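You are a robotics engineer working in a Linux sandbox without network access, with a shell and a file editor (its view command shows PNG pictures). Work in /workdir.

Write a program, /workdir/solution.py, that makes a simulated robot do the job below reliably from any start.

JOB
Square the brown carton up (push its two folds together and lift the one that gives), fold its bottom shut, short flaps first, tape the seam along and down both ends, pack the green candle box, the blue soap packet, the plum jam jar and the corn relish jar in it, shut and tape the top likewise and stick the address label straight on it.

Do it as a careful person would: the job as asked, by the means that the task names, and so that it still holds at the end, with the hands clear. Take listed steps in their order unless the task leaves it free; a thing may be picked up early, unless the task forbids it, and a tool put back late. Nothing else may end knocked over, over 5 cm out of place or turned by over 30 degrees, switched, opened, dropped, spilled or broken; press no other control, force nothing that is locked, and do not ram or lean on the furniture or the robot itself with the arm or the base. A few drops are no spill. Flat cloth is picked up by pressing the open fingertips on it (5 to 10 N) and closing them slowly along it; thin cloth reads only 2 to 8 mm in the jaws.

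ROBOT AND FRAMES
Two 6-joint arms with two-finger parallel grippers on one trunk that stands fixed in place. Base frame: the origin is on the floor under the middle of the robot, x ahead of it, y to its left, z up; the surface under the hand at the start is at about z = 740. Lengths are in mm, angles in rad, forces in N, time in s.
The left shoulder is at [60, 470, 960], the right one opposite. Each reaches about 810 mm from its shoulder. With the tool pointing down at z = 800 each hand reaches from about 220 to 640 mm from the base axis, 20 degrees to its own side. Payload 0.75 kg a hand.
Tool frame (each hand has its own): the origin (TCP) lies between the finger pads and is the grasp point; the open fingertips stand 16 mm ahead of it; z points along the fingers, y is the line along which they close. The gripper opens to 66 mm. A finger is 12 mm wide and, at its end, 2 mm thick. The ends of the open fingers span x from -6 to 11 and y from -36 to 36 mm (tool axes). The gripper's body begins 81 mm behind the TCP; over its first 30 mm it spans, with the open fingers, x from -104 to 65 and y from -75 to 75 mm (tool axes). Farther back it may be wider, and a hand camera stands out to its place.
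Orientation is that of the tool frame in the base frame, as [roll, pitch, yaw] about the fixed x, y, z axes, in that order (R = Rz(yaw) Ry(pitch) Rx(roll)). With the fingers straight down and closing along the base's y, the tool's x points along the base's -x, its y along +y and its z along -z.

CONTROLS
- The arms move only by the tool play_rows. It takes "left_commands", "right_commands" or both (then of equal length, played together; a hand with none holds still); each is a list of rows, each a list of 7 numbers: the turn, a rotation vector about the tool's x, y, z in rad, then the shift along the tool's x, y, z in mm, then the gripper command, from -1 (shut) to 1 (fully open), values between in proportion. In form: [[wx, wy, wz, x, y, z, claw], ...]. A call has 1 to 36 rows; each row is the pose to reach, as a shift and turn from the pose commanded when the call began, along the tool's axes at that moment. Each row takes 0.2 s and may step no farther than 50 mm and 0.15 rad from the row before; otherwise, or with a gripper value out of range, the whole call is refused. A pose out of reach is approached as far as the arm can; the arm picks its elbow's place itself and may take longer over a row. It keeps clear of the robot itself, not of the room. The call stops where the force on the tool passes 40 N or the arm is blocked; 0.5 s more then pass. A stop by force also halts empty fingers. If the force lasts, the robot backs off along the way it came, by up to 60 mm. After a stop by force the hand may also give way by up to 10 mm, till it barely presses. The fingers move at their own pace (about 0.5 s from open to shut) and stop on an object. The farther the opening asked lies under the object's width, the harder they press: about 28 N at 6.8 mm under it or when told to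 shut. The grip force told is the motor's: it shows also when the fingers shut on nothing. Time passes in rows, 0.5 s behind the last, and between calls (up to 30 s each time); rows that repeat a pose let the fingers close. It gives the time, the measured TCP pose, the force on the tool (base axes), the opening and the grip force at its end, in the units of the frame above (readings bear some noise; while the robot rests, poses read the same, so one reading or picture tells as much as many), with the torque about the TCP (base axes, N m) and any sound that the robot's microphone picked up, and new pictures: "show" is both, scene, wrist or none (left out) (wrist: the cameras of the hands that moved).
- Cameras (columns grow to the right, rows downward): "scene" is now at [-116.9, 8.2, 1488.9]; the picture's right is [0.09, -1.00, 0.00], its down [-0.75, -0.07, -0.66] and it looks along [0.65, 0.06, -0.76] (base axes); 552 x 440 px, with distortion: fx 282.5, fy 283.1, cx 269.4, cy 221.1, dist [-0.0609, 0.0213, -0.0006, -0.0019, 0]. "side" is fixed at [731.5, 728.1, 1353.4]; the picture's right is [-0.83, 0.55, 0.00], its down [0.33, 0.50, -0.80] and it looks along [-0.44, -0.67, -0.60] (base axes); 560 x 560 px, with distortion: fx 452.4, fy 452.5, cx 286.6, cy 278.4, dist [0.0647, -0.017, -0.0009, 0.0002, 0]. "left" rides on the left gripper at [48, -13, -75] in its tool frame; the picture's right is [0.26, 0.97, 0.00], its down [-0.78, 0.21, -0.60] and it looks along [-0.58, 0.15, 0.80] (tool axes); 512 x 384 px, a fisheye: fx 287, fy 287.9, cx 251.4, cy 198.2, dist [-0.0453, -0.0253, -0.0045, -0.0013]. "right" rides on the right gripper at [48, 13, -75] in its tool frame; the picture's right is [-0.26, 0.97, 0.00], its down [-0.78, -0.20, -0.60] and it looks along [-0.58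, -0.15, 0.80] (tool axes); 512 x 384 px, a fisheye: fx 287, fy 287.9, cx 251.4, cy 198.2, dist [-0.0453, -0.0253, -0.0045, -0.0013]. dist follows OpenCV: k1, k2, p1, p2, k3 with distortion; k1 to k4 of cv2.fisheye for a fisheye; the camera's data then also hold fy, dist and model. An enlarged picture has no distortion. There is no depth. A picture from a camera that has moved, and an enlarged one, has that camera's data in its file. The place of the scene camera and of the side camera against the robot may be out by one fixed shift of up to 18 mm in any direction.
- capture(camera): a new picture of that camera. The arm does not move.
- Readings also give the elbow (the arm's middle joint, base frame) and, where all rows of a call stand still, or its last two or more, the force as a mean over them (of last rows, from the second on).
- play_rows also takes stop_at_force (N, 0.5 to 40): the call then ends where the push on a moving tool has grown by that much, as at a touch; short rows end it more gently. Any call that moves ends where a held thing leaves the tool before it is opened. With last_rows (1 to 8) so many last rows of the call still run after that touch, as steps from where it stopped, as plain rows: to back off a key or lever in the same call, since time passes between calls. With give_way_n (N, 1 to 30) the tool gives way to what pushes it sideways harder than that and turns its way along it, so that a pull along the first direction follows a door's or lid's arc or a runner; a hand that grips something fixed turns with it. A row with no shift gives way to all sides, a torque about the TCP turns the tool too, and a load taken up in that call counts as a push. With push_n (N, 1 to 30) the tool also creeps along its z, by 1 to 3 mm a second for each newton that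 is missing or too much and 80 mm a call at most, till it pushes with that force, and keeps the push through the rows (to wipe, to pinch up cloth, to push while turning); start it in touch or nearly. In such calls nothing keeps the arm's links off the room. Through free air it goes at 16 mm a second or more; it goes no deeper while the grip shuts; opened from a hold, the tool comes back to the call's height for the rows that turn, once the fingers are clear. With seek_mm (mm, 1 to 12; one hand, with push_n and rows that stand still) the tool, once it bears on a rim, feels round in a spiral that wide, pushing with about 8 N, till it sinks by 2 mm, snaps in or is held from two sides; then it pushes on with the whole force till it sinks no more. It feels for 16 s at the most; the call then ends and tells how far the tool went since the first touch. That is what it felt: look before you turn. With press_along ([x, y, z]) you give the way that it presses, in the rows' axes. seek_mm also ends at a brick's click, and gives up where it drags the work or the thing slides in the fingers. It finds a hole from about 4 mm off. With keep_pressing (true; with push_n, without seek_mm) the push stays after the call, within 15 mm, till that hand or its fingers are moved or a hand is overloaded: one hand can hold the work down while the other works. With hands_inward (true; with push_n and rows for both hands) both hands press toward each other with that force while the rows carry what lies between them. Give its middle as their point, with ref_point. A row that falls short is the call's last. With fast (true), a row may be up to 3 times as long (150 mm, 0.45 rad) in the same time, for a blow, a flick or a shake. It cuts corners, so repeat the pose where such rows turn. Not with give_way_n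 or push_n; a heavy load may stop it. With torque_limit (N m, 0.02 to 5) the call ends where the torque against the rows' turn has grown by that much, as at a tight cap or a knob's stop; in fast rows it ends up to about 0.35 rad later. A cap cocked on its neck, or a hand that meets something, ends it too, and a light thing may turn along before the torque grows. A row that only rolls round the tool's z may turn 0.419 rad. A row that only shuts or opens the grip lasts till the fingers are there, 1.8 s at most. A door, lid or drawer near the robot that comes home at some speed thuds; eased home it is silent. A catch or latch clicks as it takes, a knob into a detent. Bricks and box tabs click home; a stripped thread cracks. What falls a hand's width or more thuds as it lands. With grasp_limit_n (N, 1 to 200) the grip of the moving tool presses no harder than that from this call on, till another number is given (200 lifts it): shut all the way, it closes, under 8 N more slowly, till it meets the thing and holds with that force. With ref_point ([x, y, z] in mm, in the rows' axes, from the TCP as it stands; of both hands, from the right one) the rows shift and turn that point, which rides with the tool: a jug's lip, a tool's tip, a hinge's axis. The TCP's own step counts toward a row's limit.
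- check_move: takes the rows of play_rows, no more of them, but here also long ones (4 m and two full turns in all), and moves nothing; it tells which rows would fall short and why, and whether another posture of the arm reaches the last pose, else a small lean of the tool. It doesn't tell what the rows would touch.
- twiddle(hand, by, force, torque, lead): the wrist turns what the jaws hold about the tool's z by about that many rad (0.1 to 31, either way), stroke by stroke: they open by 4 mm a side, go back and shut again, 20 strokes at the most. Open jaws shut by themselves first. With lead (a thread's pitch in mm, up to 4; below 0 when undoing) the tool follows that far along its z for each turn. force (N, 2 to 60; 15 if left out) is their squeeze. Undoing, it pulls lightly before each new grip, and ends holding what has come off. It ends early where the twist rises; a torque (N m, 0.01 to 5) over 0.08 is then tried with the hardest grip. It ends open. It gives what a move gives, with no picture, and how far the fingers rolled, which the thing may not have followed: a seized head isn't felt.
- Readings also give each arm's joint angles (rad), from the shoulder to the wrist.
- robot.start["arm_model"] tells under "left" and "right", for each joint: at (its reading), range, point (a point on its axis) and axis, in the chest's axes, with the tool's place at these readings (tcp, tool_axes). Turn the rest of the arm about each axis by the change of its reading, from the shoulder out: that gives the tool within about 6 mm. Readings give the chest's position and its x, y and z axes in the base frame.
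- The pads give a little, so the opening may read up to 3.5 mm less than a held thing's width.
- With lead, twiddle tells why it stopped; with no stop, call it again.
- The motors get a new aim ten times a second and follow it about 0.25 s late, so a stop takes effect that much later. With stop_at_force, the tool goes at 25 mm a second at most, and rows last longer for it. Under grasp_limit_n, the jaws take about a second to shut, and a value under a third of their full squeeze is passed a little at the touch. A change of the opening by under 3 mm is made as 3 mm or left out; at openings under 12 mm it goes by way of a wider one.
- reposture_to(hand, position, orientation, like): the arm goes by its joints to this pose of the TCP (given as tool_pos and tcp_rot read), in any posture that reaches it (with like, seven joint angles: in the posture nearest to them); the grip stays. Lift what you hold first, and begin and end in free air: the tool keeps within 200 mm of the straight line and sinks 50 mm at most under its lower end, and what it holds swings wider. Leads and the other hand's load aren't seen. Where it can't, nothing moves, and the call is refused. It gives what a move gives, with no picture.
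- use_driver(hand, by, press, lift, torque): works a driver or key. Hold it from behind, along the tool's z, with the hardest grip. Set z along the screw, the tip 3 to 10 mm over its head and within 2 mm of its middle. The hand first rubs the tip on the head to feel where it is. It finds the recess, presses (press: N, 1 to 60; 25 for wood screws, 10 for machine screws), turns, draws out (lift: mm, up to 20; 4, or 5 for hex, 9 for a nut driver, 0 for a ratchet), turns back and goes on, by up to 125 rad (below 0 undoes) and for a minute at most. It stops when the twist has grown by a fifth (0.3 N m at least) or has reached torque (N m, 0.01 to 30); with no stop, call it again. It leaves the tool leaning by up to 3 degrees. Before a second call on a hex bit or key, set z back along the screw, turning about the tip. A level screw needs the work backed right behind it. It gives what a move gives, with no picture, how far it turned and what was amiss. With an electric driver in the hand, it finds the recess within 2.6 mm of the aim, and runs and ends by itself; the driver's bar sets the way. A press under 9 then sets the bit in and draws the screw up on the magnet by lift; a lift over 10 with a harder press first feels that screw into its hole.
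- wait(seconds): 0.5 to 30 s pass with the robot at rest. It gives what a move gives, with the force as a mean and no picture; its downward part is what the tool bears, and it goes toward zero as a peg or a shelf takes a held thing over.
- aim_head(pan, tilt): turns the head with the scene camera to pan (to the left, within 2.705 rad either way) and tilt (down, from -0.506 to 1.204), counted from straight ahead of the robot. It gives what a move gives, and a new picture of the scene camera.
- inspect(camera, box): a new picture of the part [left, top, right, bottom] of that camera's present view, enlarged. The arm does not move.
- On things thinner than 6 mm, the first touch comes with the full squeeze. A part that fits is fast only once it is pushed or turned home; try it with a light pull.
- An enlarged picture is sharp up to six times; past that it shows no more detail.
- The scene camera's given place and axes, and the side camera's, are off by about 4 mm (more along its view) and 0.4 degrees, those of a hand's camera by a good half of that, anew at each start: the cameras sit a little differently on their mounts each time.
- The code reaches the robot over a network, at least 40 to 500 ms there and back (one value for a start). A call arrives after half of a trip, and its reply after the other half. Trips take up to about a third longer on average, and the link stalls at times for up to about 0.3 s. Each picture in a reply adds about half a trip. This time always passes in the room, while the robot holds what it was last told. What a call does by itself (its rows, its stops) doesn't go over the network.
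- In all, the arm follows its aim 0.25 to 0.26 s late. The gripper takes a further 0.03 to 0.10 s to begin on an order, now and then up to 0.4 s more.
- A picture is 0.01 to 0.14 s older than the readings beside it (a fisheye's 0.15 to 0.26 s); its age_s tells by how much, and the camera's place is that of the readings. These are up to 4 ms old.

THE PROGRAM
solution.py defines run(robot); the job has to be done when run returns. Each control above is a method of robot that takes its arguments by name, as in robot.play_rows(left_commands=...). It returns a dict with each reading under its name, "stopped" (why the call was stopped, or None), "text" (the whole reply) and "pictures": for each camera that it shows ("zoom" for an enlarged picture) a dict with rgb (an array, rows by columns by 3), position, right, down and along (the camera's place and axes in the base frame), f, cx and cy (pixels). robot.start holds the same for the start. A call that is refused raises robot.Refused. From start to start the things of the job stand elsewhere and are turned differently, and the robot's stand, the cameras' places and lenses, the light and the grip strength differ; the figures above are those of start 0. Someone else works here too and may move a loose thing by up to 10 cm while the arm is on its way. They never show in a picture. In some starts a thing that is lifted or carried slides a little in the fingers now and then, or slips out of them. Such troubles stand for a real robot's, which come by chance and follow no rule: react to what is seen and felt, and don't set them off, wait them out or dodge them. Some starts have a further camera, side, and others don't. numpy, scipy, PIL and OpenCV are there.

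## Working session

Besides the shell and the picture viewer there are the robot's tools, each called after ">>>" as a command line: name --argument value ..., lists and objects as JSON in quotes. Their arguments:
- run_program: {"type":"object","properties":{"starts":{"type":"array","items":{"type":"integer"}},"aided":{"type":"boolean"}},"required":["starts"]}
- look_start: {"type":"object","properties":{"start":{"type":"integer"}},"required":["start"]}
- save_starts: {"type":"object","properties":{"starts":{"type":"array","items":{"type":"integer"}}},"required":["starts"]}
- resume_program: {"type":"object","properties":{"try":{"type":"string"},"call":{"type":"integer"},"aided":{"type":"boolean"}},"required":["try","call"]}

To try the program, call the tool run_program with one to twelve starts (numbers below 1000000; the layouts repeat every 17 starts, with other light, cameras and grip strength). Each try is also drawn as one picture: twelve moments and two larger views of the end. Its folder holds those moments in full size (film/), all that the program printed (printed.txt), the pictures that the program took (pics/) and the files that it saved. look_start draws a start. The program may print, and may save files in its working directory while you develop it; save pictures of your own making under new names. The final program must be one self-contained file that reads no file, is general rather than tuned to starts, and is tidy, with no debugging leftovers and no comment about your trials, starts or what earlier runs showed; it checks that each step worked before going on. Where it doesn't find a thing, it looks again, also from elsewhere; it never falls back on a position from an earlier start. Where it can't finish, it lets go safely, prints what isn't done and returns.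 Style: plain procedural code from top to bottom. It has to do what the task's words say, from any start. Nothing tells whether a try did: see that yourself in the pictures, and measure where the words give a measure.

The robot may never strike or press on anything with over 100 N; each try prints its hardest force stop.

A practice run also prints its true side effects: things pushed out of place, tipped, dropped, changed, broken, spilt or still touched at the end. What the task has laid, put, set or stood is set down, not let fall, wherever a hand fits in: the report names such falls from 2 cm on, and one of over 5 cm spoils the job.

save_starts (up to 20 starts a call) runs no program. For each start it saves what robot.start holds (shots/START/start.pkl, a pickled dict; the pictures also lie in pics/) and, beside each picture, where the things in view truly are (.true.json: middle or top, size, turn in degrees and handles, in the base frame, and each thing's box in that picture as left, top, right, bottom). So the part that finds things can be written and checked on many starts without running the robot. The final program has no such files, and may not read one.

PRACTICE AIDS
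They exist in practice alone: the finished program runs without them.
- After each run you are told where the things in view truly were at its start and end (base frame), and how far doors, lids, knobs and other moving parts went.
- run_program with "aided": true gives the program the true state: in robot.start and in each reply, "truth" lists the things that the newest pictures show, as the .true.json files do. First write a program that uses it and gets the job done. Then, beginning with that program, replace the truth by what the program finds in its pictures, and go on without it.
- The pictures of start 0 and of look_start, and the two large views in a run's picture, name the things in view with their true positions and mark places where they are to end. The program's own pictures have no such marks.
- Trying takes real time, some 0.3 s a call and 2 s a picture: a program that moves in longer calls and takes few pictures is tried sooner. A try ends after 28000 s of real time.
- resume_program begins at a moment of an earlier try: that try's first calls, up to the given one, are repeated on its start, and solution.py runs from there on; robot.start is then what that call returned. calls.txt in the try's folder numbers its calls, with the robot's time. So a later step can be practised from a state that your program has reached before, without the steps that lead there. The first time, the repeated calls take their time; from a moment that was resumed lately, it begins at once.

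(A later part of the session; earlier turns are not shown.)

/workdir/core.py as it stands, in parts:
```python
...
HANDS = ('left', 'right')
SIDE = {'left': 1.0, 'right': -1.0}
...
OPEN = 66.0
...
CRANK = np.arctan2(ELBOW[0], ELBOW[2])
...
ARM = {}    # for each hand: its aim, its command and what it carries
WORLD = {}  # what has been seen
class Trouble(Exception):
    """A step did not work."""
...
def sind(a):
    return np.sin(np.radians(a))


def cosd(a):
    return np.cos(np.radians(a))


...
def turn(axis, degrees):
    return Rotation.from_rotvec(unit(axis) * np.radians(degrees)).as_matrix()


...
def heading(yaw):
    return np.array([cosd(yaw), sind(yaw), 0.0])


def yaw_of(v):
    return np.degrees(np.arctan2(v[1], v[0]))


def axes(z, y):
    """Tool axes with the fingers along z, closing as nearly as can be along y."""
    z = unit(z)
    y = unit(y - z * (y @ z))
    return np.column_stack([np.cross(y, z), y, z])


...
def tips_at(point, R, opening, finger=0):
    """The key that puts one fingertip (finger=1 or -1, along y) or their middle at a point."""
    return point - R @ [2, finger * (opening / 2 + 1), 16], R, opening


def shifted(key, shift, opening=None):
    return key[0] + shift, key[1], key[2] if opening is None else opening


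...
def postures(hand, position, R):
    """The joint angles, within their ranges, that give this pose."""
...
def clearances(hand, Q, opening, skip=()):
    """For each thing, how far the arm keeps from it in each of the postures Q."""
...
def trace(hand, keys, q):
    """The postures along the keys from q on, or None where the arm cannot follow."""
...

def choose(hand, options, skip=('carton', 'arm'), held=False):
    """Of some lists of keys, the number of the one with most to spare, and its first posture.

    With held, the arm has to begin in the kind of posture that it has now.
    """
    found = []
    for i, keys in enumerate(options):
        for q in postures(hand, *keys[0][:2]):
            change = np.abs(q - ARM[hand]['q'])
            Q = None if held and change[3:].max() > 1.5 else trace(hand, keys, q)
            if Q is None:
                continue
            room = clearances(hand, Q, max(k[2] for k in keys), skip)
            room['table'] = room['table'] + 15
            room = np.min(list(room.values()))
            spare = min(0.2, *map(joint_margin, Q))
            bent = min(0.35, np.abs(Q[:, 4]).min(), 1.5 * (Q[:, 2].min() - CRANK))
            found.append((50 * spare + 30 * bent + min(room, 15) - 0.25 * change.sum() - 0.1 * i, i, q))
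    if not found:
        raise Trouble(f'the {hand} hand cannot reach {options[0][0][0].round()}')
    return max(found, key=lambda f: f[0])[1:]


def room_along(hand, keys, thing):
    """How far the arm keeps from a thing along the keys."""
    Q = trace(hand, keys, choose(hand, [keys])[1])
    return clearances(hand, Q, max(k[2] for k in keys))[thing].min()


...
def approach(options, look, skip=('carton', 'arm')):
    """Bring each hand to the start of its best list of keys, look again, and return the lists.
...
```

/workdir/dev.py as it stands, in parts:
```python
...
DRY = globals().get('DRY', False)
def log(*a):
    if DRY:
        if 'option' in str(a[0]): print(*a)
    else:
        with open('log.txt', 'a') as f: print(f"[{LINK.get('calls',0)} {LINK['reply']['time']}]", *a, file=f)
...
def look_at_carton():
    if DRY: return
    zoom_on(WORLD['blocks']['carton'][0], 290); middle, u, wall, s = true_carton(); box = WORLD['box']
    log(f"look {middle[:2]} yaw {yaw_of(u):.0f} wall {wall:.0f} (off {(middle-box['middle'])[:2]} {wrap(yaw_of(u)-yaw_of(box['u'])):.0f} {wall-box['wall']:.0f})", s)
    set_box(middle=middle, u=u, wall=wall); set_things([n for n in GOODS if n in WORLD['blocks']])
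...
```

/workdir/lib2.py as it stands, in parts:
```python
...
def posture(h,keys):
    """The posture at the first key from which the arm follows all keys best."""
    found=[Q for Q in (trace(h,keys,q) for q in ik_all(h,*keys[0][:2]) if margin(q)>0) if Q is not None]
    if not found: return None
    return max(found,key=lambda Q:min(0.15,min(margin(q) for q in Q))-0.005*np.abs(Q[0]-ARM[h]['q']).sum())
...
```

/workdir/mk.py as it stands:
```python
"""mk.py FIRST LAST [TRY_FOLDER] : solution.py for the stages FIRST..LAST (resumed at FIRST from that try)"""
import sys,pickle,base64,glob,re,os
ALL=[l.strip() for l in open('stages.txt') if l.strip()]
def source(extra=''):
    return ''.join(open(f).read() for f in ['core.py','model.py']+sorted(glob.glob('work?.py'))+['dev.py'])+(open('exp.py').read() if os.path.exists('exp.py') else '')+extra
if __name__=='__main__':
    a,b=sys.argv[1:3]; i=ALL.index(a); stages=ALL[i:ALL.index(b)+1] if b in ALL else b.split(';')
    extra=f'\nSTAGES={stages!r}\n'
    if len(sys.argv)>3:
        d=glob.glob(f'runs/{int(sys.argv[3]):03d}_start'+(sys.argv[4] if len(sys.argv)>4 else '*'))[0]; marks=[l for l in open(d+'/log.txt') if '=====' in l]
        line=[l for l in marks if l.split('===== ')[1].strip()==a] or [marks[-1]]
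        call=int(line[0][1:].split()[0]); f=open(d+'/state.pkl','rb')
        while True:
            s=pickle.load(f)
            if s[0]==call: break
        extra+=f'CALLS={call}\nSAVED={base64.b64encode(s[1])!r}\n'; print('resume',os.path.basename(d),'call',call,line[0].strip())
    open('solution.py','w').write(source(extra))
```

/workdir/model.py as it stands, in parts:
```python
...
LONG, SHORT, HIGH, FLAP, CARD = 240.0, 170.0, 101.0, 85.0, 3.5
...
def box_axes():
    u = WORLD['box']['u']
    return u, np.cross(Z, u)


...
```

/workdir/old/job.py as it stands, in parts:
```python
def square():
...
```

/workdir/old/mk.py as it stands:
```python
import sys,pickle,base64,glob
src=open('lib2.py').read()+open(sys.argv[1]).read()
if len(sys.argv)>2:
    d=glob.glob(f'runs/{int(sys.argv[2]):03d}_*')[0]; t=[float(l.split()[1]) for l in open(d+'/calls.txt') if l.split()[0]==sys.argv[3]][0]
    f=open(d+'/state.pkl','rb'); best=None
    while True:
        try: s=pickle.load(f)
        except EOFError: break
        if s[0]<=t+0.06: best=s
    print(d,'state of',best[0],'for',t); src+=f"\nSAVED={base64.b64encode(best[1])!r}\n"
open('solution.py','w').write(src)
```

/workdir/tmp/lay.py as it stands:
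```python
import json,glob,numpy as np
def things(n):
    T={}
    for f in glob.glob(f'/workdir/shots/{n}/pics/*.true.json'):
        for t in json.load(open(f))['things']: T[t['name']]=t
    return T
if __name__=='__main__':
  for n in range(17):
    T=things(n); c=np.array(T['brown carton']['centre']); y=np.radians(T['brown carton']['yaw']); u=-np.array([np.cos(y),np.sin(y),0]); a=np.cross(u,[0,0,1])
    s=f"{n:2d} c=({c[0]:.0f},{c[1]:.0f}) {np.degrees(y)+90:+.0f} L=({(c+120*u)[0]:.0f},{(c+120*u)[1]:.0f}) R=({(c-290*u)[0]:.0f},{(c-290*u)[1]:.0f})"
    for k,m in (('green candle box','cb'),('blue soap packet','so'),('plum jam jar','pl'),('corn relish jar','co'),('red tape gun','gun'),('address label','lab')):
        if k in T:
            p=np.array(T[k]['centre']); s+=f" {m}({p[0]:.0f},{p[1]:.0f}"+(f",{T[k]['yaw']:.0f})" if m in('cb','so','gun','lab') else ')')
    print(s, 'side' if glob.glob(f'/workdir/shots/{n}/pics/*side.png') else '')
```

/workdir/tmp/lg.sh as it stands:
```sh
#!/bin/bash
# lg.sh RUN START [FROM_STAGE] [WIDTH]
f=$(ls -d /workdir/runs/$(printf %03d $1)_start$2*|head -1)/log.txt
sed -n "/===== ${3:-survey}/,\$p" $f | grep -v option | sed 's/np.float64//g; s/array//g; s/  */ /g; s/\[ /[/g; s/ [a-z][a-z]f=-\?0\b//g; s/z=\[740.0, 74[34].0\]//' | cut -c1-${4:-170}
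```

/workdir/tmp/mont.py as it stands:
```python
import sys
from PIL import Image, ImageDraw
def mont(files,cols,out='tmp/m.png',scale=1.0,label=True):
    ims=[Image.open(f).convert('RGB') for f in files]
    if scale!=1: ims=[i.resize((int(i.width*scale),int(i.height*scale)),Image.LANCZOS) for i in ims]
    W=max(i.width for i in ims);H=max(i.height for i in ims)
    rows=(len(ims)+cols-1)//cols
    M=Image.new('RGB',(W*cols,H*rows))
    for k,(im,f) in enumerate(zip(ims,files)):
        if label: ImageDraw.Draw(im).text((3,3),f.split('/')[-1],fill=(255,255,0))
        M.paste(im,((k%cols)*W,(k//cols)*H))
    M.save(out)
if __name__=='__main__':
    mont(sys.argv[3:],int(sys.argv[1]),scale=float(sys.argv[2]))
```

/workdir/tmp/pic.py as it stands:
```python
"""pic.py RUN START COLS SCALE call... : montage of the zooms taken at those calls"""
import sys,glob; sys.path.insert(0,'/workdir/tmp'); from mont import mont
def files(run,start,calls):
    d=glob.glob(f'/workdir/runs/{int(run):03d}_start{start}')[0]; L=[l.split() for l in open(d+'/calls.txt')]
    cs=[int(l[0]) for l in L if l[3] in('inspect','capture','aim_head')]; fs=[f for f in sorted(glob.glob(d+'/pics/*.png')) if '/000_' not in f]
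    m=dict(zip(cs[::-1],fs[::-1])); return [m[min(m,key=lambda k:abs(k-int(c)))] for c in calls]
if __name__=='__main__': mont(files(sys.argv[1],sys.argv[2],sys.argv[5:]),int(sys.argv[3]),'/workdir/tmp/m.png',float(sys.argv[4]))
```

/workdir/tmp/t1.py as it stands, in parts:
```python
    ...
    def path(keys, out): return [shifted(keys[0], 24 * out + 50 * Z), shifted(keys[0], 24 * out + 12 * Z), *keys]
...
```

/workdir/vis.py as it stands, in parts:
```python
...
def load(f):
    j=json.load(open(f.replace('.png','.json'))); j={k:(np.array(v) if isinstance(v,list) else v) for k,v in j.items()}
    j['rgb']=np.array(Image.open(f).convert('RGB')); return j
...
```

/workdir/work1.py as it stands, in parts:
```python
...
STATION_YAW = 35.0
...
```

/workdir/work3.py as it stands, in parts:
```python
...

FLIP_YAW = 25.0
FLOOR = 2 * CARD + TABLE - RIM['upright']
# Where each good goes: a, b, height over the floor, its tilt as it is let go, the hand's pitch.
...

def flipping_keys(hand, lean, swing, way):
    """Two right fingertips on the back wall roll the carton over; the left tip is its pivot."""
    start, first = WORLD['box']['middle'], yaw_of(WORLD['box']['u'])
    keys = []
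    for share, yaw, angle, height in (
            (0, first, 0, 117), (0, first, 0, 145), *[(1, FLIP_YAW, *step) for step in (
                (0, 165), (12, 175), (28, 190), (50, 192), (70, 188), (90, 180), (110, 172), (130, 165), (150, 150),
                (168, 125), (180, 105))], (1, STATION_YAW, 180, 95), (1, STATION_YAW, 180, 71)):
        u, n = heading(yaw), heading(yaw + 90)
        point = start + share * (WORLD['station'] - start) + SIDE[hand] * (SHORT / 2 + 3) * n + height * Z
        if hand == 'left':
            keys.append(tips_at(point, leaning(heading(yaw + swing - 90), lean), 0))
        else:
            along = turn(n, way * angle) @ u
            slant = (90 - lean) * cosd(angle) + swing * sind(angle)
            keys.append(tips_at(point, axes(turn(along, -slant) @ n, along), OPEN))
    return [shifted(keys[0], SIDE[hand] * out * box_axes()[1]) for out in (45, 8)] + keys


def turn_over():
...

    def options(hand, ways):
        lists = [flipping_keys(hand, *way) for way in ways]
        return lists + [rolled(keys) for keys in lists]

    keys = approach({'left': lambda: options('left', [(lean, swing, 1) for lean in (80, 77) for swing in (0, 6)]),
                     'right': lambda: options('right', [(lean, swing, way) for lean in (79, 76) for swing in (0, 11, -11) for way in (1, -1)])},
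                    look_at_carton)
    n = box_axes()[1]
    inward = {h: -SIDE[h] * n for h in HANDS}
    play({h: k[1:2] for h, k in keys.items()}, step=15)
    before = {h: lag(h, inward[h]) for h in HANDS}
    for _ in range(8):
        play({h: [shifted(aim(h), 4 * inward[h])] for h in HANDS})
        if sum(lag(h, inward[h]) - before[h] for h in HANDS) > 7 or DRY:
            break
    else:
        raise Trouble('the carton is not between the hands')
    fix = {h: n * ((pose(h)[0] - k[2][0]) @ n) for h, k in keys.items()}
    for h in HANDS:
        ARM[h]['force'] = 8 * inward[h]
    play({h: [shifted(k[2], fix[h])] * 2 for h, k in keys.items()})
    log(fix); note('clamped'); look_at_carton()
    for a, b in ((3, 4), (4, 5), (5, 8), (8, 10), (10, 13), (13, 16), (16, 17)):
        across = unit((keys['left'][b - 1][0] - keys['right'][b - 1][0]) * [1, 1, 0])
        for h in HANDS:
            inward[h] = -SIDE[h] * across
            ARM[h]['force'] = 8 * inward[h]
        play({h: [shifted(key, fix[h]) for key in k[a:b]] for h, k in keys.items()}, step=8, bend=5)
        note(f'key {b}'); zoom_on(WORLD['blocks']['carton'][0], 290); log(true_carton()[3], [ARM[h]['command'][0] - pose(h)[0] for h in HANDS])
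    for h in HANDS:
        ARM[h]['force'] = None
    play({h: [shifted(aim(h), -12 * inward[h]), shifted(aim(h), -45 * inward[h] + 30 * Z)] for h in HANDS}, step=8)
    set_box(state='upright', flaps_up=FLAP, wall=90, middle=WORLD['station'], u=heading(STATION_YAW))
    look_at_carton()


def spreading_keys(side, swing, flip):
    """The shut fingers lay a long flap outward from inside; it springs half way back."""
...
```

```bash
cd /workdir && python3 - <<'E'
s=open('core.py').read()
a=s.index("def choose(hand"); b=s.index("def room_along")
s=s[:a]+'''def rate(hand, options, skip=('carton', 'arm'), held=False):
    """Of some lists of keys, the one with most to spare: its marks, number and first posture.

    With held, the arm has to begin in the kind of posture that it has now.
    """
    found = [(-1000, None, None)]
    for i, keys in enumerate(options):
        for q in postures(hand, *keys[0][:2]):
            change = np.abs(q - ARM[hand]['q'])
            Q = None if held and change[3:].max() > 1.5 else trace(hand, keys, q)
            if Q is None:
                continue
            room = clearances(hand, Q, max(k[2] for k in keys), skip)
            room['table'] = room['table'] + 15
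            room = np.min(list(room.values()))
            spare = min(0.2, *map(joint_margin, Q))
            bent = min(0.35, np.abs(Q[:, 4]).min(), 1.5 * (Q[:, 2].min() - CRANK))
            found.append((50 * spare + 30 * bent + min(room, 15) - 0.25 * change.sum() - 0.1 * i, i, q))
    return max(found, key=lambda f: f[0])


def choose(hand, options, skip=('carton', 'arm'), held=False):
    _, number, q = rate(hand, options, skip, held)
    if q is None:
        raise Trouble(f'the {hand} hand cannot reach {options[0][0][0].round()}')
    return number, q


'''+s[b:]
open('core.py','w').write(s)
s=open('work3.py').read()
a=s.index("def flipping_keys"); b=s.index("    n = box_axes()[1]\n    inward")
s=s[:a]+'''def flipping_keys(hand, yaw, way, swing, flip):
    """Two fingertips on one long wall roll the carton over; shut tips (way=0) are its pivot.

    The tips hold on card only where they meet it nearly square.
    """
    start, first = WORLD['box']['middle'], yaw_of(WORLD['box']['u'])
    keys = []
    for share, angle, height in ((0, 0, 114), (0, 0, 145), (1, 0, 165), (1, 12, 175), (1, 28, 188), (1, 50, 190),
                                 (1, 70, 186), (1, 90, 178), (1, 110, 170), (1, 130, 163), (1, 150, 150),
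                                 (1, 168, 125), (1, 180, 100), (1, 180, 72)):
        out = heading(first + share * (yaw - first) + 90 * SIDE[hand])
        point = start + share * (WORLD['station'] - start) + (SHORT / 2 + 3) * out + height * Z
        along = turn(out, way * angle) @ np.cross(out, Z)
        slant = 12 * cosd(way * angle) + swing * sind(way * angle)
        keys.append(tips_at(point, axes(-turn(along, slant) @ out, flip * along), OPEN * abs(way)))
    return [shifted(keys[0], SIDE[hand] * out * box_axes()[1]) for out in (35, 8)] + keys


def turn_over():
    def options(hand, roller, yaw):
        ways = [(way, swing) for swing in (0, 11, -11) for way in (1, -1)] if hand == roller else [(0, 0)]
        return [flipping_keys(hand, yaw, *way, flip) for way in ways for flip in (1, -1)]

    plan = max([(roller, yaw) for roller in HANDS for yaw in (33, 24)],
               key=lambda plan: min(rate(h, options(h, *plan))[0] for h in HANDS))
    log('   option', plan)
    keys = approach({h: lambda h=h: options(h, *plan) for h in HANDS}, look_at_carton)
'''+s[b:]
s=s.replace("FLIP_YAW = 25.0\n","").replace("((3, 4), (4, 5), (5, 8), (8, 10), (10, 13), (13, 16), (16, 17))","((3, 4), (4, 5), (5, 8), (8, 10), (10, 13), (13, 15), (15, 16))")
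s=s.replace("middle=WORLD['station'], u=heading(STATION_YAW))\n    look_at_carton()\n\n\ndef spreading","middle=WORLD['station'], u=heading(plan[1]))\n    look_at_carton()\n\n\ndef spreading")
open('work3.py','w').write(s)
E
export OMP_NUM_THREADS=1; time python3 dry.py -v 1 3 5 8 10 16 | grep -E "turn_over|---|TROUBLE|DRY|option \("
```

```text
--- 1: 185 calls 442.5 s, cpu 5 
   option ('right', 24)
   turn_over left option 0/2 margin 0.51 q4 0.90 elbow 2.16 {}
   turn_over right option 1/12 margin 0.16 q4 1.38 elbow 0.94 {'feeder': 1}
--- 3: 187 calls 471.5 s, cpu 6 
   option ('right', 33)
   turn_over left option 0/2 margin 0.51 q4 0.88 elbow 2.19 {}
   turn_over right option 1/12 margin 0.13 q4 1.52 elbow 0.91 {}
--- 5: 196 calls 463.5 s, cpu 6 
   option ('right', 24)
   turn_over left option 0/2 margin 0.51 q4 0.90 elbow 2.16 {}
   turn_over right option 1/12 margin 0.16 q4 1.38 elbow 0.94 {'feeder': 1}
--- 8: 192 calls 482.9 s, cpu 9 
   option ('right', 33)
   turn_over left option 0/2 margin 0.51 q4 0.85 elbow 2.14 {}
   turn_over right option 1/12 margin 0.05 q4 1.55 elbow 0.71 {}
--- 10: 189 calls 467.1 s, cpu 5 
   option ('right', 33)
   turn_over left option 0/2 margin 0.51 q4 0.85 elbow 2.14 {'corn relish jar': -3}
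   turn_over right option 1/12 margin 0.05 q4 1.55 elbow 0.71 {}
--- 16: 186 calls 445.1 s, cpu 5 
   option ('right', 33)
   turn_over left option 0/2 margin 0.51 q4 0.88 elbow 2.19 {}
   turn_over right option 2/12 margin 0.12 q4 1.51 elbow 0.92 {'table': -28, 'feeder': -34}
real	0m20.329s
user	0m36.533s
sys	0m0.750s
```

```bash
cd /workdir && python3 - <<'E'
s=open('work3.py').read()
s=s.replace("def flipping_keys(hand, yaw, way, swing, flip):","def flipping_keys(hand, yaw, way, lead, swing, flip):")
s=s.replace("""        along = turn(out, way * angle) @ np.cross(out, Z)
        slant = 12 * cosd(way * angle) + swing * sind(way * angle)
""","""        roll = way * (angle + lead)
        along, slant = turn(out, roll) @ np.cross(out, Z), 12 * cosd(roll) + swing * sind(roll)
""")
s=s.replace("""        ways = [(way, swing) for swing in (0, 11, -11) for way in (1, -1)] if hand == roller else [(0, 0)]
        return [flipping_keys(hand, yaw, *way, flip) for way in ways for flip in (1, -1)]""","""        ways = [(way, lead, swing) for lead in (15, 32) for swing in (6, -6) for way in (1, -1)]
        return [flipping_keys(hand, yaw, *way, flip) for way in (ways if hand == roller else [(0, 0, 0)])
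                for flip in (1, -1)]""")
s=s.replace("log('   option', plan)","log('   option', plan, [[round(rate(h, options(h, r, y))[0]) for h in HANDS] for r in HANDS for y in (33, 24)] if DRY else '')")
open('work3.py','w').write(s)
E
export OMP_NUM_THREADS=1; time python3 dry.py -v 1 3 5 8 10 16 | grep -E "turn_over|---|TROUBLE|DRY|option \("
```

```text
--- 1: 185 calls 442.9 s, cpu 6 
   option ('right', 24) [[10, 24], [11, 18], [9, 26], [19, 21]]
   turn_over left option 0/2 margin 0.51 q4 0.90 elbow 2.16 {}
   turn_over right option 1/16 margin 0.21 q4 1.33 elbow 1.03 {'feeder': 3}
--- 3: 187 calls 472.5 s, cpu 7 
   option ('right', 33) [[6, 30], [6, 32], [9, 32], [6, 33]]
   turn_over left option 0/2 margin 0.51 q4 0.88 elbow 2.19 {}
   turn_over right option 1/16 margin 0.17 q4 1.46 elbow 0.98 {}
--- 5: 196 calls 464.5 s, cpu 7 
   option ('right', 24) [[10, 30], [11, 18], [9, 29], [19, 21]]
   turn_over left option 0/2 margin 0.51 q4 0.90 elbow 2.16 {}
   turn_over right option 1/16 margin 0.21 q4 1.33 elbow 1.03 {'feeder': 3}
--- 8: 192 calls 485.9 s, cpu 9 
   option ('right', 33) [[31, 26], [23, 28], [34, 29], [24, 30]]
   turn_over left option 0/2 margin 0.51 q4 0.85 elbow 2.14 {}
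   turn_over right option 9/16 margin 0.13 q4 1.46 elbow 0.79 {}
--- 10: 189 calls 470.1 s, cpu 6 
   option ('right', 33) [[14, 26], [10, 28], [16, 29], [7, 30]]
   turn_over left option 0/2 margin 0.51 q4 0.85 elbow 2.14 {'corn relish jar': -3}
   turn_over right option 9/16 margin 0.13 q4 1.46 elbow 0.79 {}
--- 16: 186 calls 445.3 s, cpu 6 
   option ('left', 24) [[10, 8], [11, 10], [8, -11], [18, -11]]
   turn_over left option 8/16 margin 0.03 q4 1.03 elbow 2.12 {'table': -14}
   turn_over right option 0/2 margin 0.16 q4 1.40 elbow 0.95 {'feeder': -7}
real	0m22.789s
user	0m40.777s
sys	0m0.831s
```

```bash
cd /workdir && python3 mk.py turn_over pack_all 70 5; python3 tmp/lay.py 2>&1 | cut -c1-200 | head -20
```

```text
resume 070_start5 call 230 [230 392.6] ===== turn_over
 0 c=(330,102) +5 L=(320,222) R=(355,-187) cb(404,404,-83) so(418,279,7) pl(293,464) co(319,370) gun(596,426,-77) lab(419,-360,-74) side
 1 c=(415,105) +0 L=(415,225) R=(415,-185) cb(333,484,-99) so(410,298,-4) pl(335,375) co(324,295) gun(550,406,-82) lab(495,-300,-90) side
 2 c=(426,11) +4 L=(418,131) R=(446,-278) cb(463,357,-48) so(468,209,14) pl(332,316) co(377,233) gun(609,350,-82) lab(472,-403,-129) side
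 3 c=(415,5) +0 L=(415,125) R=(415,-285) cb(415,325,98) so(410,198,-4) pl(311,368) co(305,205) gun(550,306,-82) lab(495,-400,-90) side
 4 c=(339,39) +13 L=(312,156) R=(404,-244) cb(309,364,-99) so(314,245,4) pl(228,348) co(223,235) lab(408,-361,-88) side
 5 c=(315,105) +0 L=(315,225) R=(315,-185) cb(301,426,119) so(302,311,-111) pl(205,405) co(205,305) gun(450,406,-82) lab(395,-300,-90) side
 6 c=(306,-20) -3 L=(312,100) R=(291,-310) cb(287,407,162) so(327,176,84) pl(253,296) co(242,206) gun(498,318,-81) lab(434,-411,-126) side
 7 c=(403,64) +0 L=(403,184) R=(403,-226) cb(413,453,-109) so(441,319,-40) pl(288,420) co(305,323) gun(586,428,-95) lab(471,-297,-98) side
 8 c=(447,-31) +22 L=(402,80) R=(556,-300) cb(499,329,-92) so(513,203,61) pl(382,314) co(398,206) gun(654,310,-82) lab(656,-368,-80) side
 9 c=(466,-82) -19 L=(505,31) R=(372,-356) cb(473,333,-102) so(472,110,-12) pl(369,322) co(360,135) lab(574,-412,-79) side
10 c=(458,-57) -3 L=(464,63) R=(443,-347) cb(422,253,-20) so(459,398,127) pl(347,357) co(340,148) gun(620,272,-94) lab(463,-422,-121) side
11 c=(322,52) +10 L=(301,170) R=(372,-234) cb(359,437,-92) so(363,340,-1) pl(282,440) co(273,312) gun(517,445,-100) lab(407,-308,-123) side
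12 c=(393,115) +1 L=(391,235) R=(398,-175) cb(403,466,85) so(370,341,16) pl(307,489) co(279,276) gun(551,402,-88) lab(428,-322,-59) side
13 c=(468,83) -19 L=(507,196) R=(374,-191) cb(461,463,-77) so(373,302,78) pl(478,327) co(337,486) lab(430,-314,-68) side
14 c=(348,-29) +12 L=(323,88) R=(408,-313) cb(390,375,84) so(288,239,179) pl(315,392) co(335,171) lab(536,-420,-112) side
15 c=(345,48) +15 L=(314,164) R=(420,-232) cb(300,455,-8) so(450,298,-113) pl(313,335) co(274,252) gun(586,379,-81) lab(401,-343,-126) side
16 c=(359,124) +2 L=(355,244) R=(369,-166) cb(450,439,-88) so(396,326,16) pl(299,486) co(288,373) lab(448,-246,-77) side
```

>>> resume_program --try "070_start5" --call 230 --aided true

```text
start 5: the program ran to its end; ended at 649 s after 138 calls; force stops 0; side effects: none; picture: runs/074_start5/film.png
truly, at the start (base frame, mm): brown carton middle [315.0, 105.0, 742.0], turned -90.0 degrees; green candle box middle [301.0, 426.0, 760.0], turned 119.0 degrees; brown carton inside top [270.0, 105.0, 828.0], turned -90.0 degrees; blue soap packet middle [302.0, 311.0, 755.0], turned -111.0 degrees; plum jam jar middle [205.0, 405.0, 773.0], turned -90.0 degrees; corn relish jar middle [205.0, 305.0, 773.0], turned -90.0 degrees; address label middle [395.0, -300.0, 815.0], turned -90.0 degrees; label feeder middle [421.0, -300.0, 777.0], turned -90.0 degrees; red tape gun middle [450.0, 406.0, 769.0], turned -82.0 degrees
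truly, at the end (base frame, mm): brown carton middle [329.0, 82.0, 792.0], turned 22.0 degrees; green candle box middle [423.0, -42.0, 767.0], turned 21.0 degrees; brown carton inside top [362.0, 2.0, 748.0], turned 22.0 degrees; blue soap packet middle [412.0, -37.0, 802.0], turned 23.0 degrees; plum jam jar middle [421.0, 40.0, 781.0], turned 106.0 degrees; corn relish jar middle [356.0, 14.0, 777.0], turned -68.0 degrees; address label middle [395.0, -300.0, 815.0], turned -90.0 degrees; brown carton front top flap middle [319.0, 108.0, 876.0], turned to -40.8 degrees (shut 90.0, open 0.0); brown carton right top flap middle [478.0, 49.0, 882.0], turned to 0.0 degrees (shut 90.0, open 0.0); brown carton left top flap middle [252.0, -43.0, 882.0], turned to -0.0 degrees (shut 90.0, open 0.0); brown carton back top flap middle [411.0, -102.0, 877.0], turned to -39.1 degrees (shut 90.0, open 0.0); brown carton back wall middle [401.0, -76.0, 792.0], turned to 92.3 degrees (shut 90.0, open 0.0); brown carton right wall middle [478.0, 49.0, 792.0], turned to 87.7 degrees (shut 90.0, open 0.0); brown carton left wall middle [252.0, -43.0, 792.0], turned to 87.7 degrees (shut 90.0, open 0.0); brown carton front bottom flap middle [346.0, 42.0, 742.0], turned to 90.1 degrees (shut 90.0, open 0.0); brown carton back bottom flap middle [384.0, -36.0, 742.0], turned to 90.0 degrees (shut 90.0, open 0.0)
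truly, parts that move: brown carton right wall turns from 90 (shut) to 0 (open) degrees: 87.7 at the start, 87.7 to 87.7 on the way, 87.7 at the end; brown carton right bottom flap turns from 90 (shut) to 0 (open) degrees: 91.2 at the start, 89.8 to 91.2 on the way, 89.8 at the end; brown carton right top flap turns from 90 (shut) to 0 (open) degrees: 0 at the start, 0 to 0 on the way, 0 at the end; brown carton back bottom flap turns from 90 (shut) to 0 (open) degrees: 89.8 at the start, 89.8 to 90 on the way, 90 at the end; brown carton front bottom flap turns from 90 (shut) to 0 (open) degrees: 90.3 at the start, 90.1 to 90.3 on the way, 90.1 at the end; brown carton back wall turns from 90 (shut) to 0 (open) degrees: 92.3 at the start, 92.3 to 92.3 on the way, 92.3 at the end; brown carton back top flap turns from 90 (shut) to 0 (open) degrees: 0 at the start, -79.3 to 0.6 on the way, -39.1 at the end; brown carton left bottom flap turns from 90 (shut) to 0 (open) degrees: 92.8 at the start, 89.8 to 92.8 on the way, 89.8 at the end
done 648.5
```

```bash
cd /workdir; tmp/lg.sh 74 5 turn_over 170
```

```text
[230 392.8] ===== turn_over
[235 415.3] look [372.5 11.8] yaw 27 wall 88 (off [1. 4.] 0 0) tilt=90 z=[826.0, 927.0] bbf=90 bw=92 fbf=90 ftf=1 lbf=93 lw=88 rbf=91 rw=88
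[242 422.7] {'left': ([0.9, -1.7, -0. ]), 'right': ([1.7, -3.3, -0. ])}
[242 422.7] clamped l: e=[2.6 0.6 2.4] ae=0.5 gap=0.0 r: e=[-1.8 -0.1 0.1] ae=0.9 gap=66.0
[243 422.7] look [372.8 10.6] yaw 25 wall 88 (off [0.3 -1.2] -2 0) tilt=91 z=[828.0, 930.0] bbf=90 btf=1 bw=92 fbf=90 lbf=93 lw=88 rbf=91 rw=88
[244 424.8] key 4 l: e=[2.3 0.7 -0.4] ae=0.4 gap=0.0 r: e=[-3.7 -0.8 -2. ] ae=0.8 gap=66.0
[245 424.8] tilt=90 z=[855.0, 960.0] bbf=90 btf=1 bw=92 fbf=90 lbf=93 lw=88 rbf=91 rw=88 [([-3.4, -3.6, 14.9]), ([-7.1, 8.5, 19.8])]
[246 426.7] key 5 l: e=[1.8 0.4 1.4] ae=0.4 gap=0.0 r: e=[-2.6 0.6 -5.4] ae=1.0 gap=66.0
[247 426.7] tilt=92 z=[878.0, 982.0] bbf=90 btf=1 bw=92 fbf=90 lbf=93 lw=88 rbf=91 rw=88 [([0. , -7.2, 18.9]), ([-5.5, 7.1, 21.3])]
[248 430.2] key 8 l: e=[1.3 -0.8 -1.1] ae=0.4 gap=0.0 r: e=[-0.8 1.3 0.8] ae=0.2 gap=66.0
[249 430.2] tilt=91 z=[824.0, 1071.0] bbf=90 btf=1 bw=92 fbf=90 lbf=93 lw=88 rbf=91 rw=88 [([-0.3, -5.2, 21.4]), ([-9.3, 5.3, -2.7])]
[250 433.4] key 10 l: e=[1.8 0.1 1. ] ae=0.4 gap=0.0 r: e=[-1.1 0.4 -0.7] ae=0.4 gap=66.0
[251 433.4] tilt=93 z=[808.0, 1049.0] bbf=90 btf=1 bw=92 fbf=90 lbf=93 lw=88 rbf=91 rw=88 [([-3.4, -2.2, 1.2]), ([-7.3, 6.9, 0.9])]
[252 437.7] key 13 l: e=[2.7 0.5 3.4] ae=0.6 gap=0.0 r: e=[0.1 -0.5 0.9] ae=0.4 gap=66.0
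[253 437.7] tilt=98 z=[770.0, 1022.0] bbf=90 btf=1 bw=92 fbf=90 lbf=93 lw=88 rbf=91 rw=88 [([-0.3, -6.5, 4.2]), ([-11.4, 10.7, 14.8])]
[254 440.5] key 15 l: e=[1.5 -1.1 2.3] ae=0.5 gap=0.0 r: e=[3. 0.4 0.6] ae=0.4 gap=66.0
[255 440.5] tilt=96 z=[769.0, 912.0] bbf=90 btf=1 bw=92 fbf=90 lbf=90 lw=88 rbf=90 rw=88 [([1.3, -5.2, 5.1]), ([-16.4, 8.8, -4.2])]
[256 440.5] !! ['the right wrist leant on something, up to 6 N']
[256 442.4] key 16 l: e=[2.5 -0. 2.4] ae=0.4 gap=0.0 r: e=[2.3 0.9 4.6] ae=0.8 gap=66.0
[257 442.4] tilt=94 z=[755.0, 869.0] bbf=90 btf=1 bw=92 fbf=90 lbf=90 lw=88 rbf=90 rw=88 [([0.6, -6.4, 4.9]), ([-11.1, 10.5, -4.4])]
[258 442.4] !! ['the right wrist leant on something, up to 12 N']
[259 445.2] look [364. 5.5] yaw 22 wall 88 (off [-1. 0.5] -2 -2) tilt=90 z=[742.0, 843.0] bbf=90 bw=92 fbf=90 rbf=90
[259 445.2] ===== spread_flaps
[264 472.0] look [364. 5.5] yaw 22 wall 88 (off [0. 0.] 0 0) tilt=90 z=[742.0, 843.0] bbf=90 bw=92 fbf=90 lw=88 rw=88
[268 480.6] spread l: e=[4.6 -0.7 4.7] ae=1.4 gap=0.0 r: e=[2.8 3.9 7.7] ae=1.4 gap=0.0
[269 480.6] look [363. 6.5] yaw 22 wall 88 (off [-1. 1.] 0 0) tilt=90 z=[742.0, 843.0] bbf=90 btf=-79 bw=92 fbf=90 ftf=-82 rw=88
[271 483.3] look [362. 6.5] yaw 22 wall 88 (off [-1. 0.] 0 0) tilt=90 z=[742.0, 843.0] bbf=90 btf=-40 bw=92 fbf=90 ftf=-41 rw=88
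[272 489.0] ===== pack_all
[278 497.6] gripped l: e=[3.1 0.4 0.4] ae=0.5 gap=39.2 r: e=[-1.4 -0.3 0.3] ae=0.2 gap=0.0
[281 504.4] look [362. 6.5] yaw 22 wall 88 (off [0. 0.] 0 0) tilt=90 z=[742.0, 843.0] bbf=90 btf=-40 bw=92 ftf=-41 lw=88 rbf=90 rw=88
[290 516.5] placed l: e=[0.8 1.6 -0. ] ae=0.3 gap=39.2 r: e=[-1.5 -0.4 0.3] ae=0.2 gap=0.0
[295 523.2] in green candle box [39.1 -66. -76. ] 0 0
[304 543.5] gripped l: e=[0.6 0.2 -0.6] ae=0.4 gap=44.2 r: e=[-1.6 -0.4 0.2] ae=0.2 gap=0.0
[308 557.6] look [362. 6.5] yaw 22 wall 88 (off [0. 0.] 0 0) tilt=90 z=[742.0, 843.0] bbf=90 btf=-40 bw=92 ftf=-41 lw=88 rbf=90 rw=88
[315 567.8] placed l: e=[1.5 0.5 -0.7] ae=0.4 gap=44.2 r: e=[-1.6 -0.4 0.2] ae=0.2 gap=0.0
[320 574.3] in green candle box [38.4 -67.9 -76. ] -1 4
[320 574.3] in blue soap packet [30.1 -59.1 -41. ] 1 4
[328 589.2] gripped l: e=[1.3 0.6 -1.6] ae=0.3 gap=51.2 r: e=[-1.7 -0.4 0.2] ae=0.2 gap=0.0
[331 598.0] look [364. 4.5] yaw 22 wall 88 (off [2. -2.] 0 0) tilt=90 z=[742.0, 843.0] bbf=90 btf=-39 bw=92 fbf=90 ftf=-41 rbf=90 rw=88
[340 610.0] placed l: e=[0.2 -0.8 2.9] ae=0.4 gap=50.8 r: e=[-1.7 -0.4 0.1] ae=0.2 gap=0.0
[345 615.8] in green candle box [37.3 -65.3 -76. ] -1 4
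[345 615.8] in blue soap packet [29. -56.5 -41. ] 1 4
[345 615.8] in plum jam jar [66.2 11.5 -62. ] 84 0
[353 627.7] gripped l: e=[-1.2 0.5 -2.1] ae=0.5 gap=51.2 r: e=[-1.8 -0.4 0.1] ae=0.2 gap=0.0
[356 633.7] look [364. 4.5] yaw 22 wall 88 (off [0. 0.] 0 0) tilt=90 z=[742.0, 843.0] btf=-39 bw=92 fbf=90 ftf=-41 lw=88 rbf=90 rw=88
[362 642.8] placed l: e=[-0.3 -0.7 -2.3] ae=0.1 gap=51.2 r: e=[-1.8 -0.4 0.1] ae=0.2 gap=0.0
[367 648.5] in green candle box [37.3 -65.3 -76. ] -1 4
[367 648.5] in blue soap packet [29. -56.5 -41. ] 1 4
[367 648.5] in plum jam jar [66.2 11.5 -62. ] 84 0
[367 648.5] in corn relish jar [-3.9 11.8 -66. ] -90 0
[367 648.5] ===== end
[368 648.5] END tilt=90 z=[742.0, 843.0] bbf=90 btf=-39 bw=92 fbf=90 ftf=-41 lw=88 rw=88
```

```bash
cd /workdir; python3 tmp/pic.py 74 5 4 0.7 251 255 257 269 291 345 367 368
```

```text
(no output)
```

View /workdir/tmp/m.png

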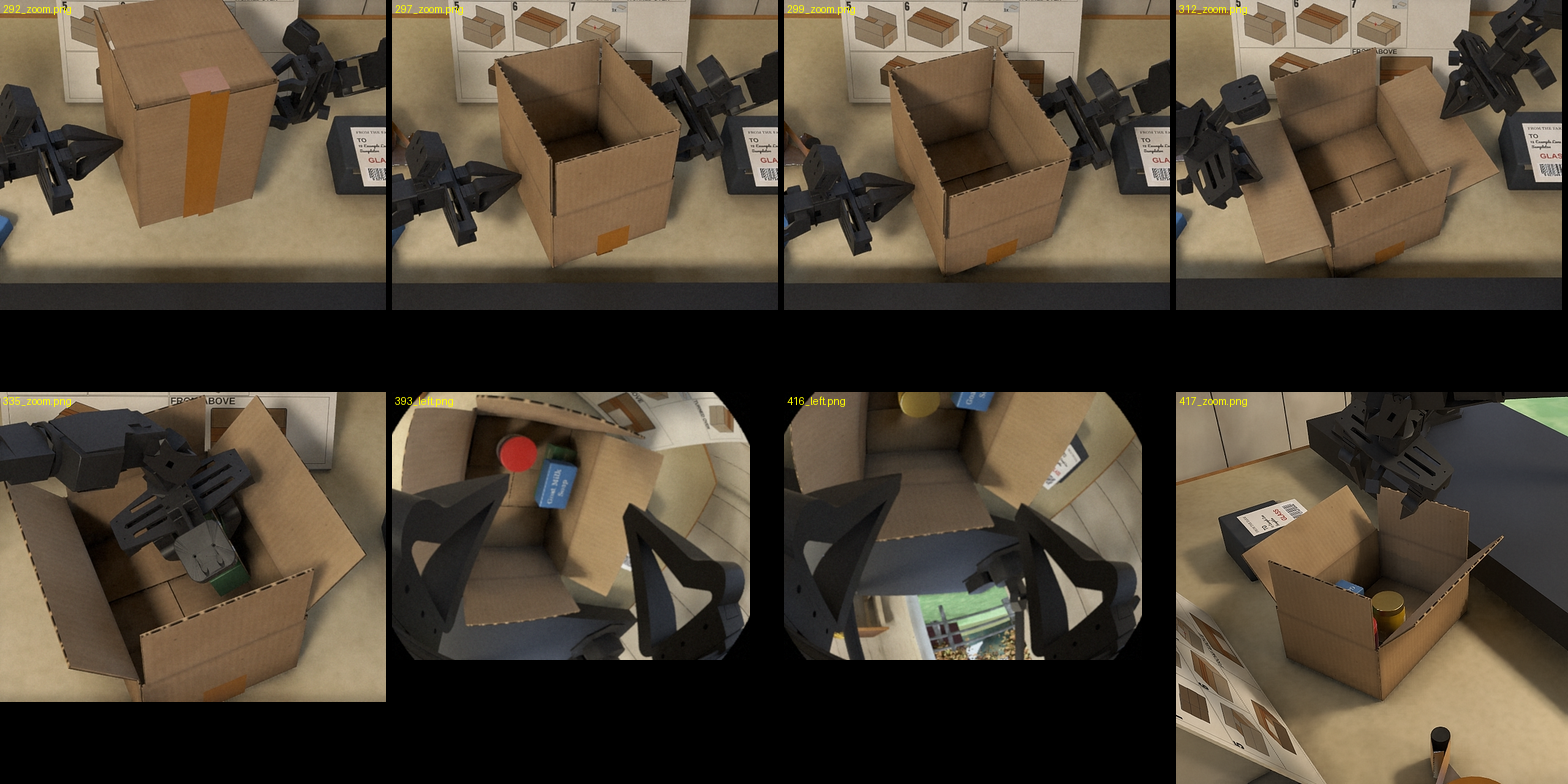

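```bash
cd /workdir && python3 - <<'E'
import sys; sys.path.insert(0,'tmp')
from pic import files
from mont import mont
fs=[]
for s in (5,7,1):
    L=[l.split() for l in open(f'runs/070_start{s}/calls.txt')]; cs=[int(l[0]) for l in L if l[3]=='inspect']; fs+=files(70,s,[cs[1]])
    print(s,cs[:3],[l[3] for l in L[:8]])
fs+=files(70,5,[3])
mont(fs,4,'tmp/m.png',0.8)
import json,glob
for t in json.load(open('shots/5/pics/000_scene.true.json'))['things']:
    if 'label' in t['name']: print(t)
E
```

```text
5 [4, 5, 8] ['play_rows', 'play_rows', 'aim_head', 'inspect', 'inspect', 'play_rows', 'play_rows', 'inspect']
7 [4, 5, 8] ['play_rows', 'play_rows', 'aim_head', 'inspect', 'inspect', 'play_rows', 'play_rows', 'inspect']
1 [4, 5, 8] ['play_rows', 'play_rows', 'aim_head', 'inspect', 'inspect', 'play_rows', 'play_rows', 'inspect']
{'name': 'address label', 'centre': [395.0, -300.0, 815.0], 'size': [76.0, 114.0, 0.0], 'yaw': -90.0, 'tilt': 0, 'foot_top_z': [814.0, 816.0], 'box': [386, 221, 415, 256]}
{'name': 'label feeder', 'centre': [421.0, -300.0, 777.0], 'size': [120.0, 118.0, 75.0], 'yaw': -90.0, 'tilt': 0, 'foot_top_z': [740.0, 815.0], 'box': [372, 214, 420, 260]}
```

View /workdir/tmp/m.png

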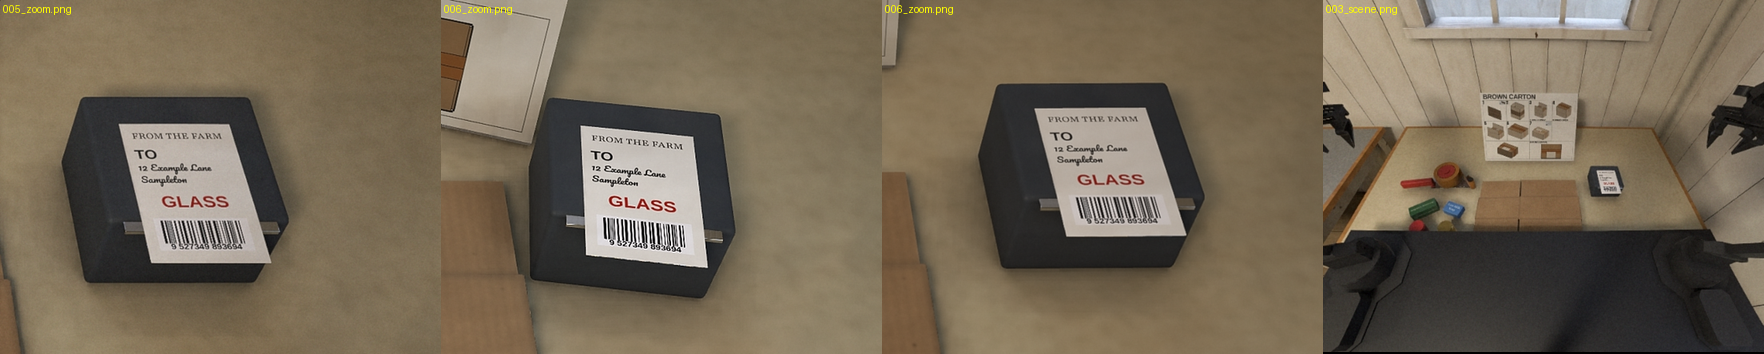

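```bash
cd /workdir && python3 - <<'E'
import sys; sys.path.insert(0,'tmp')
from pic import files
from PIL import Image
ims=[Image.open(files(70,s,[c])[0]).crop((0,0,552,170)).resize((1104,340),Image.LANCZOS) for s,c in ((1,8),(7,8))]
o=Image.new('RGB',(1104,680)); [o.paste(i,(0,340*k)) for k,i in enumerate(ims)]; o.save('tmp/m.png')
E
```

```text
(no output)
```

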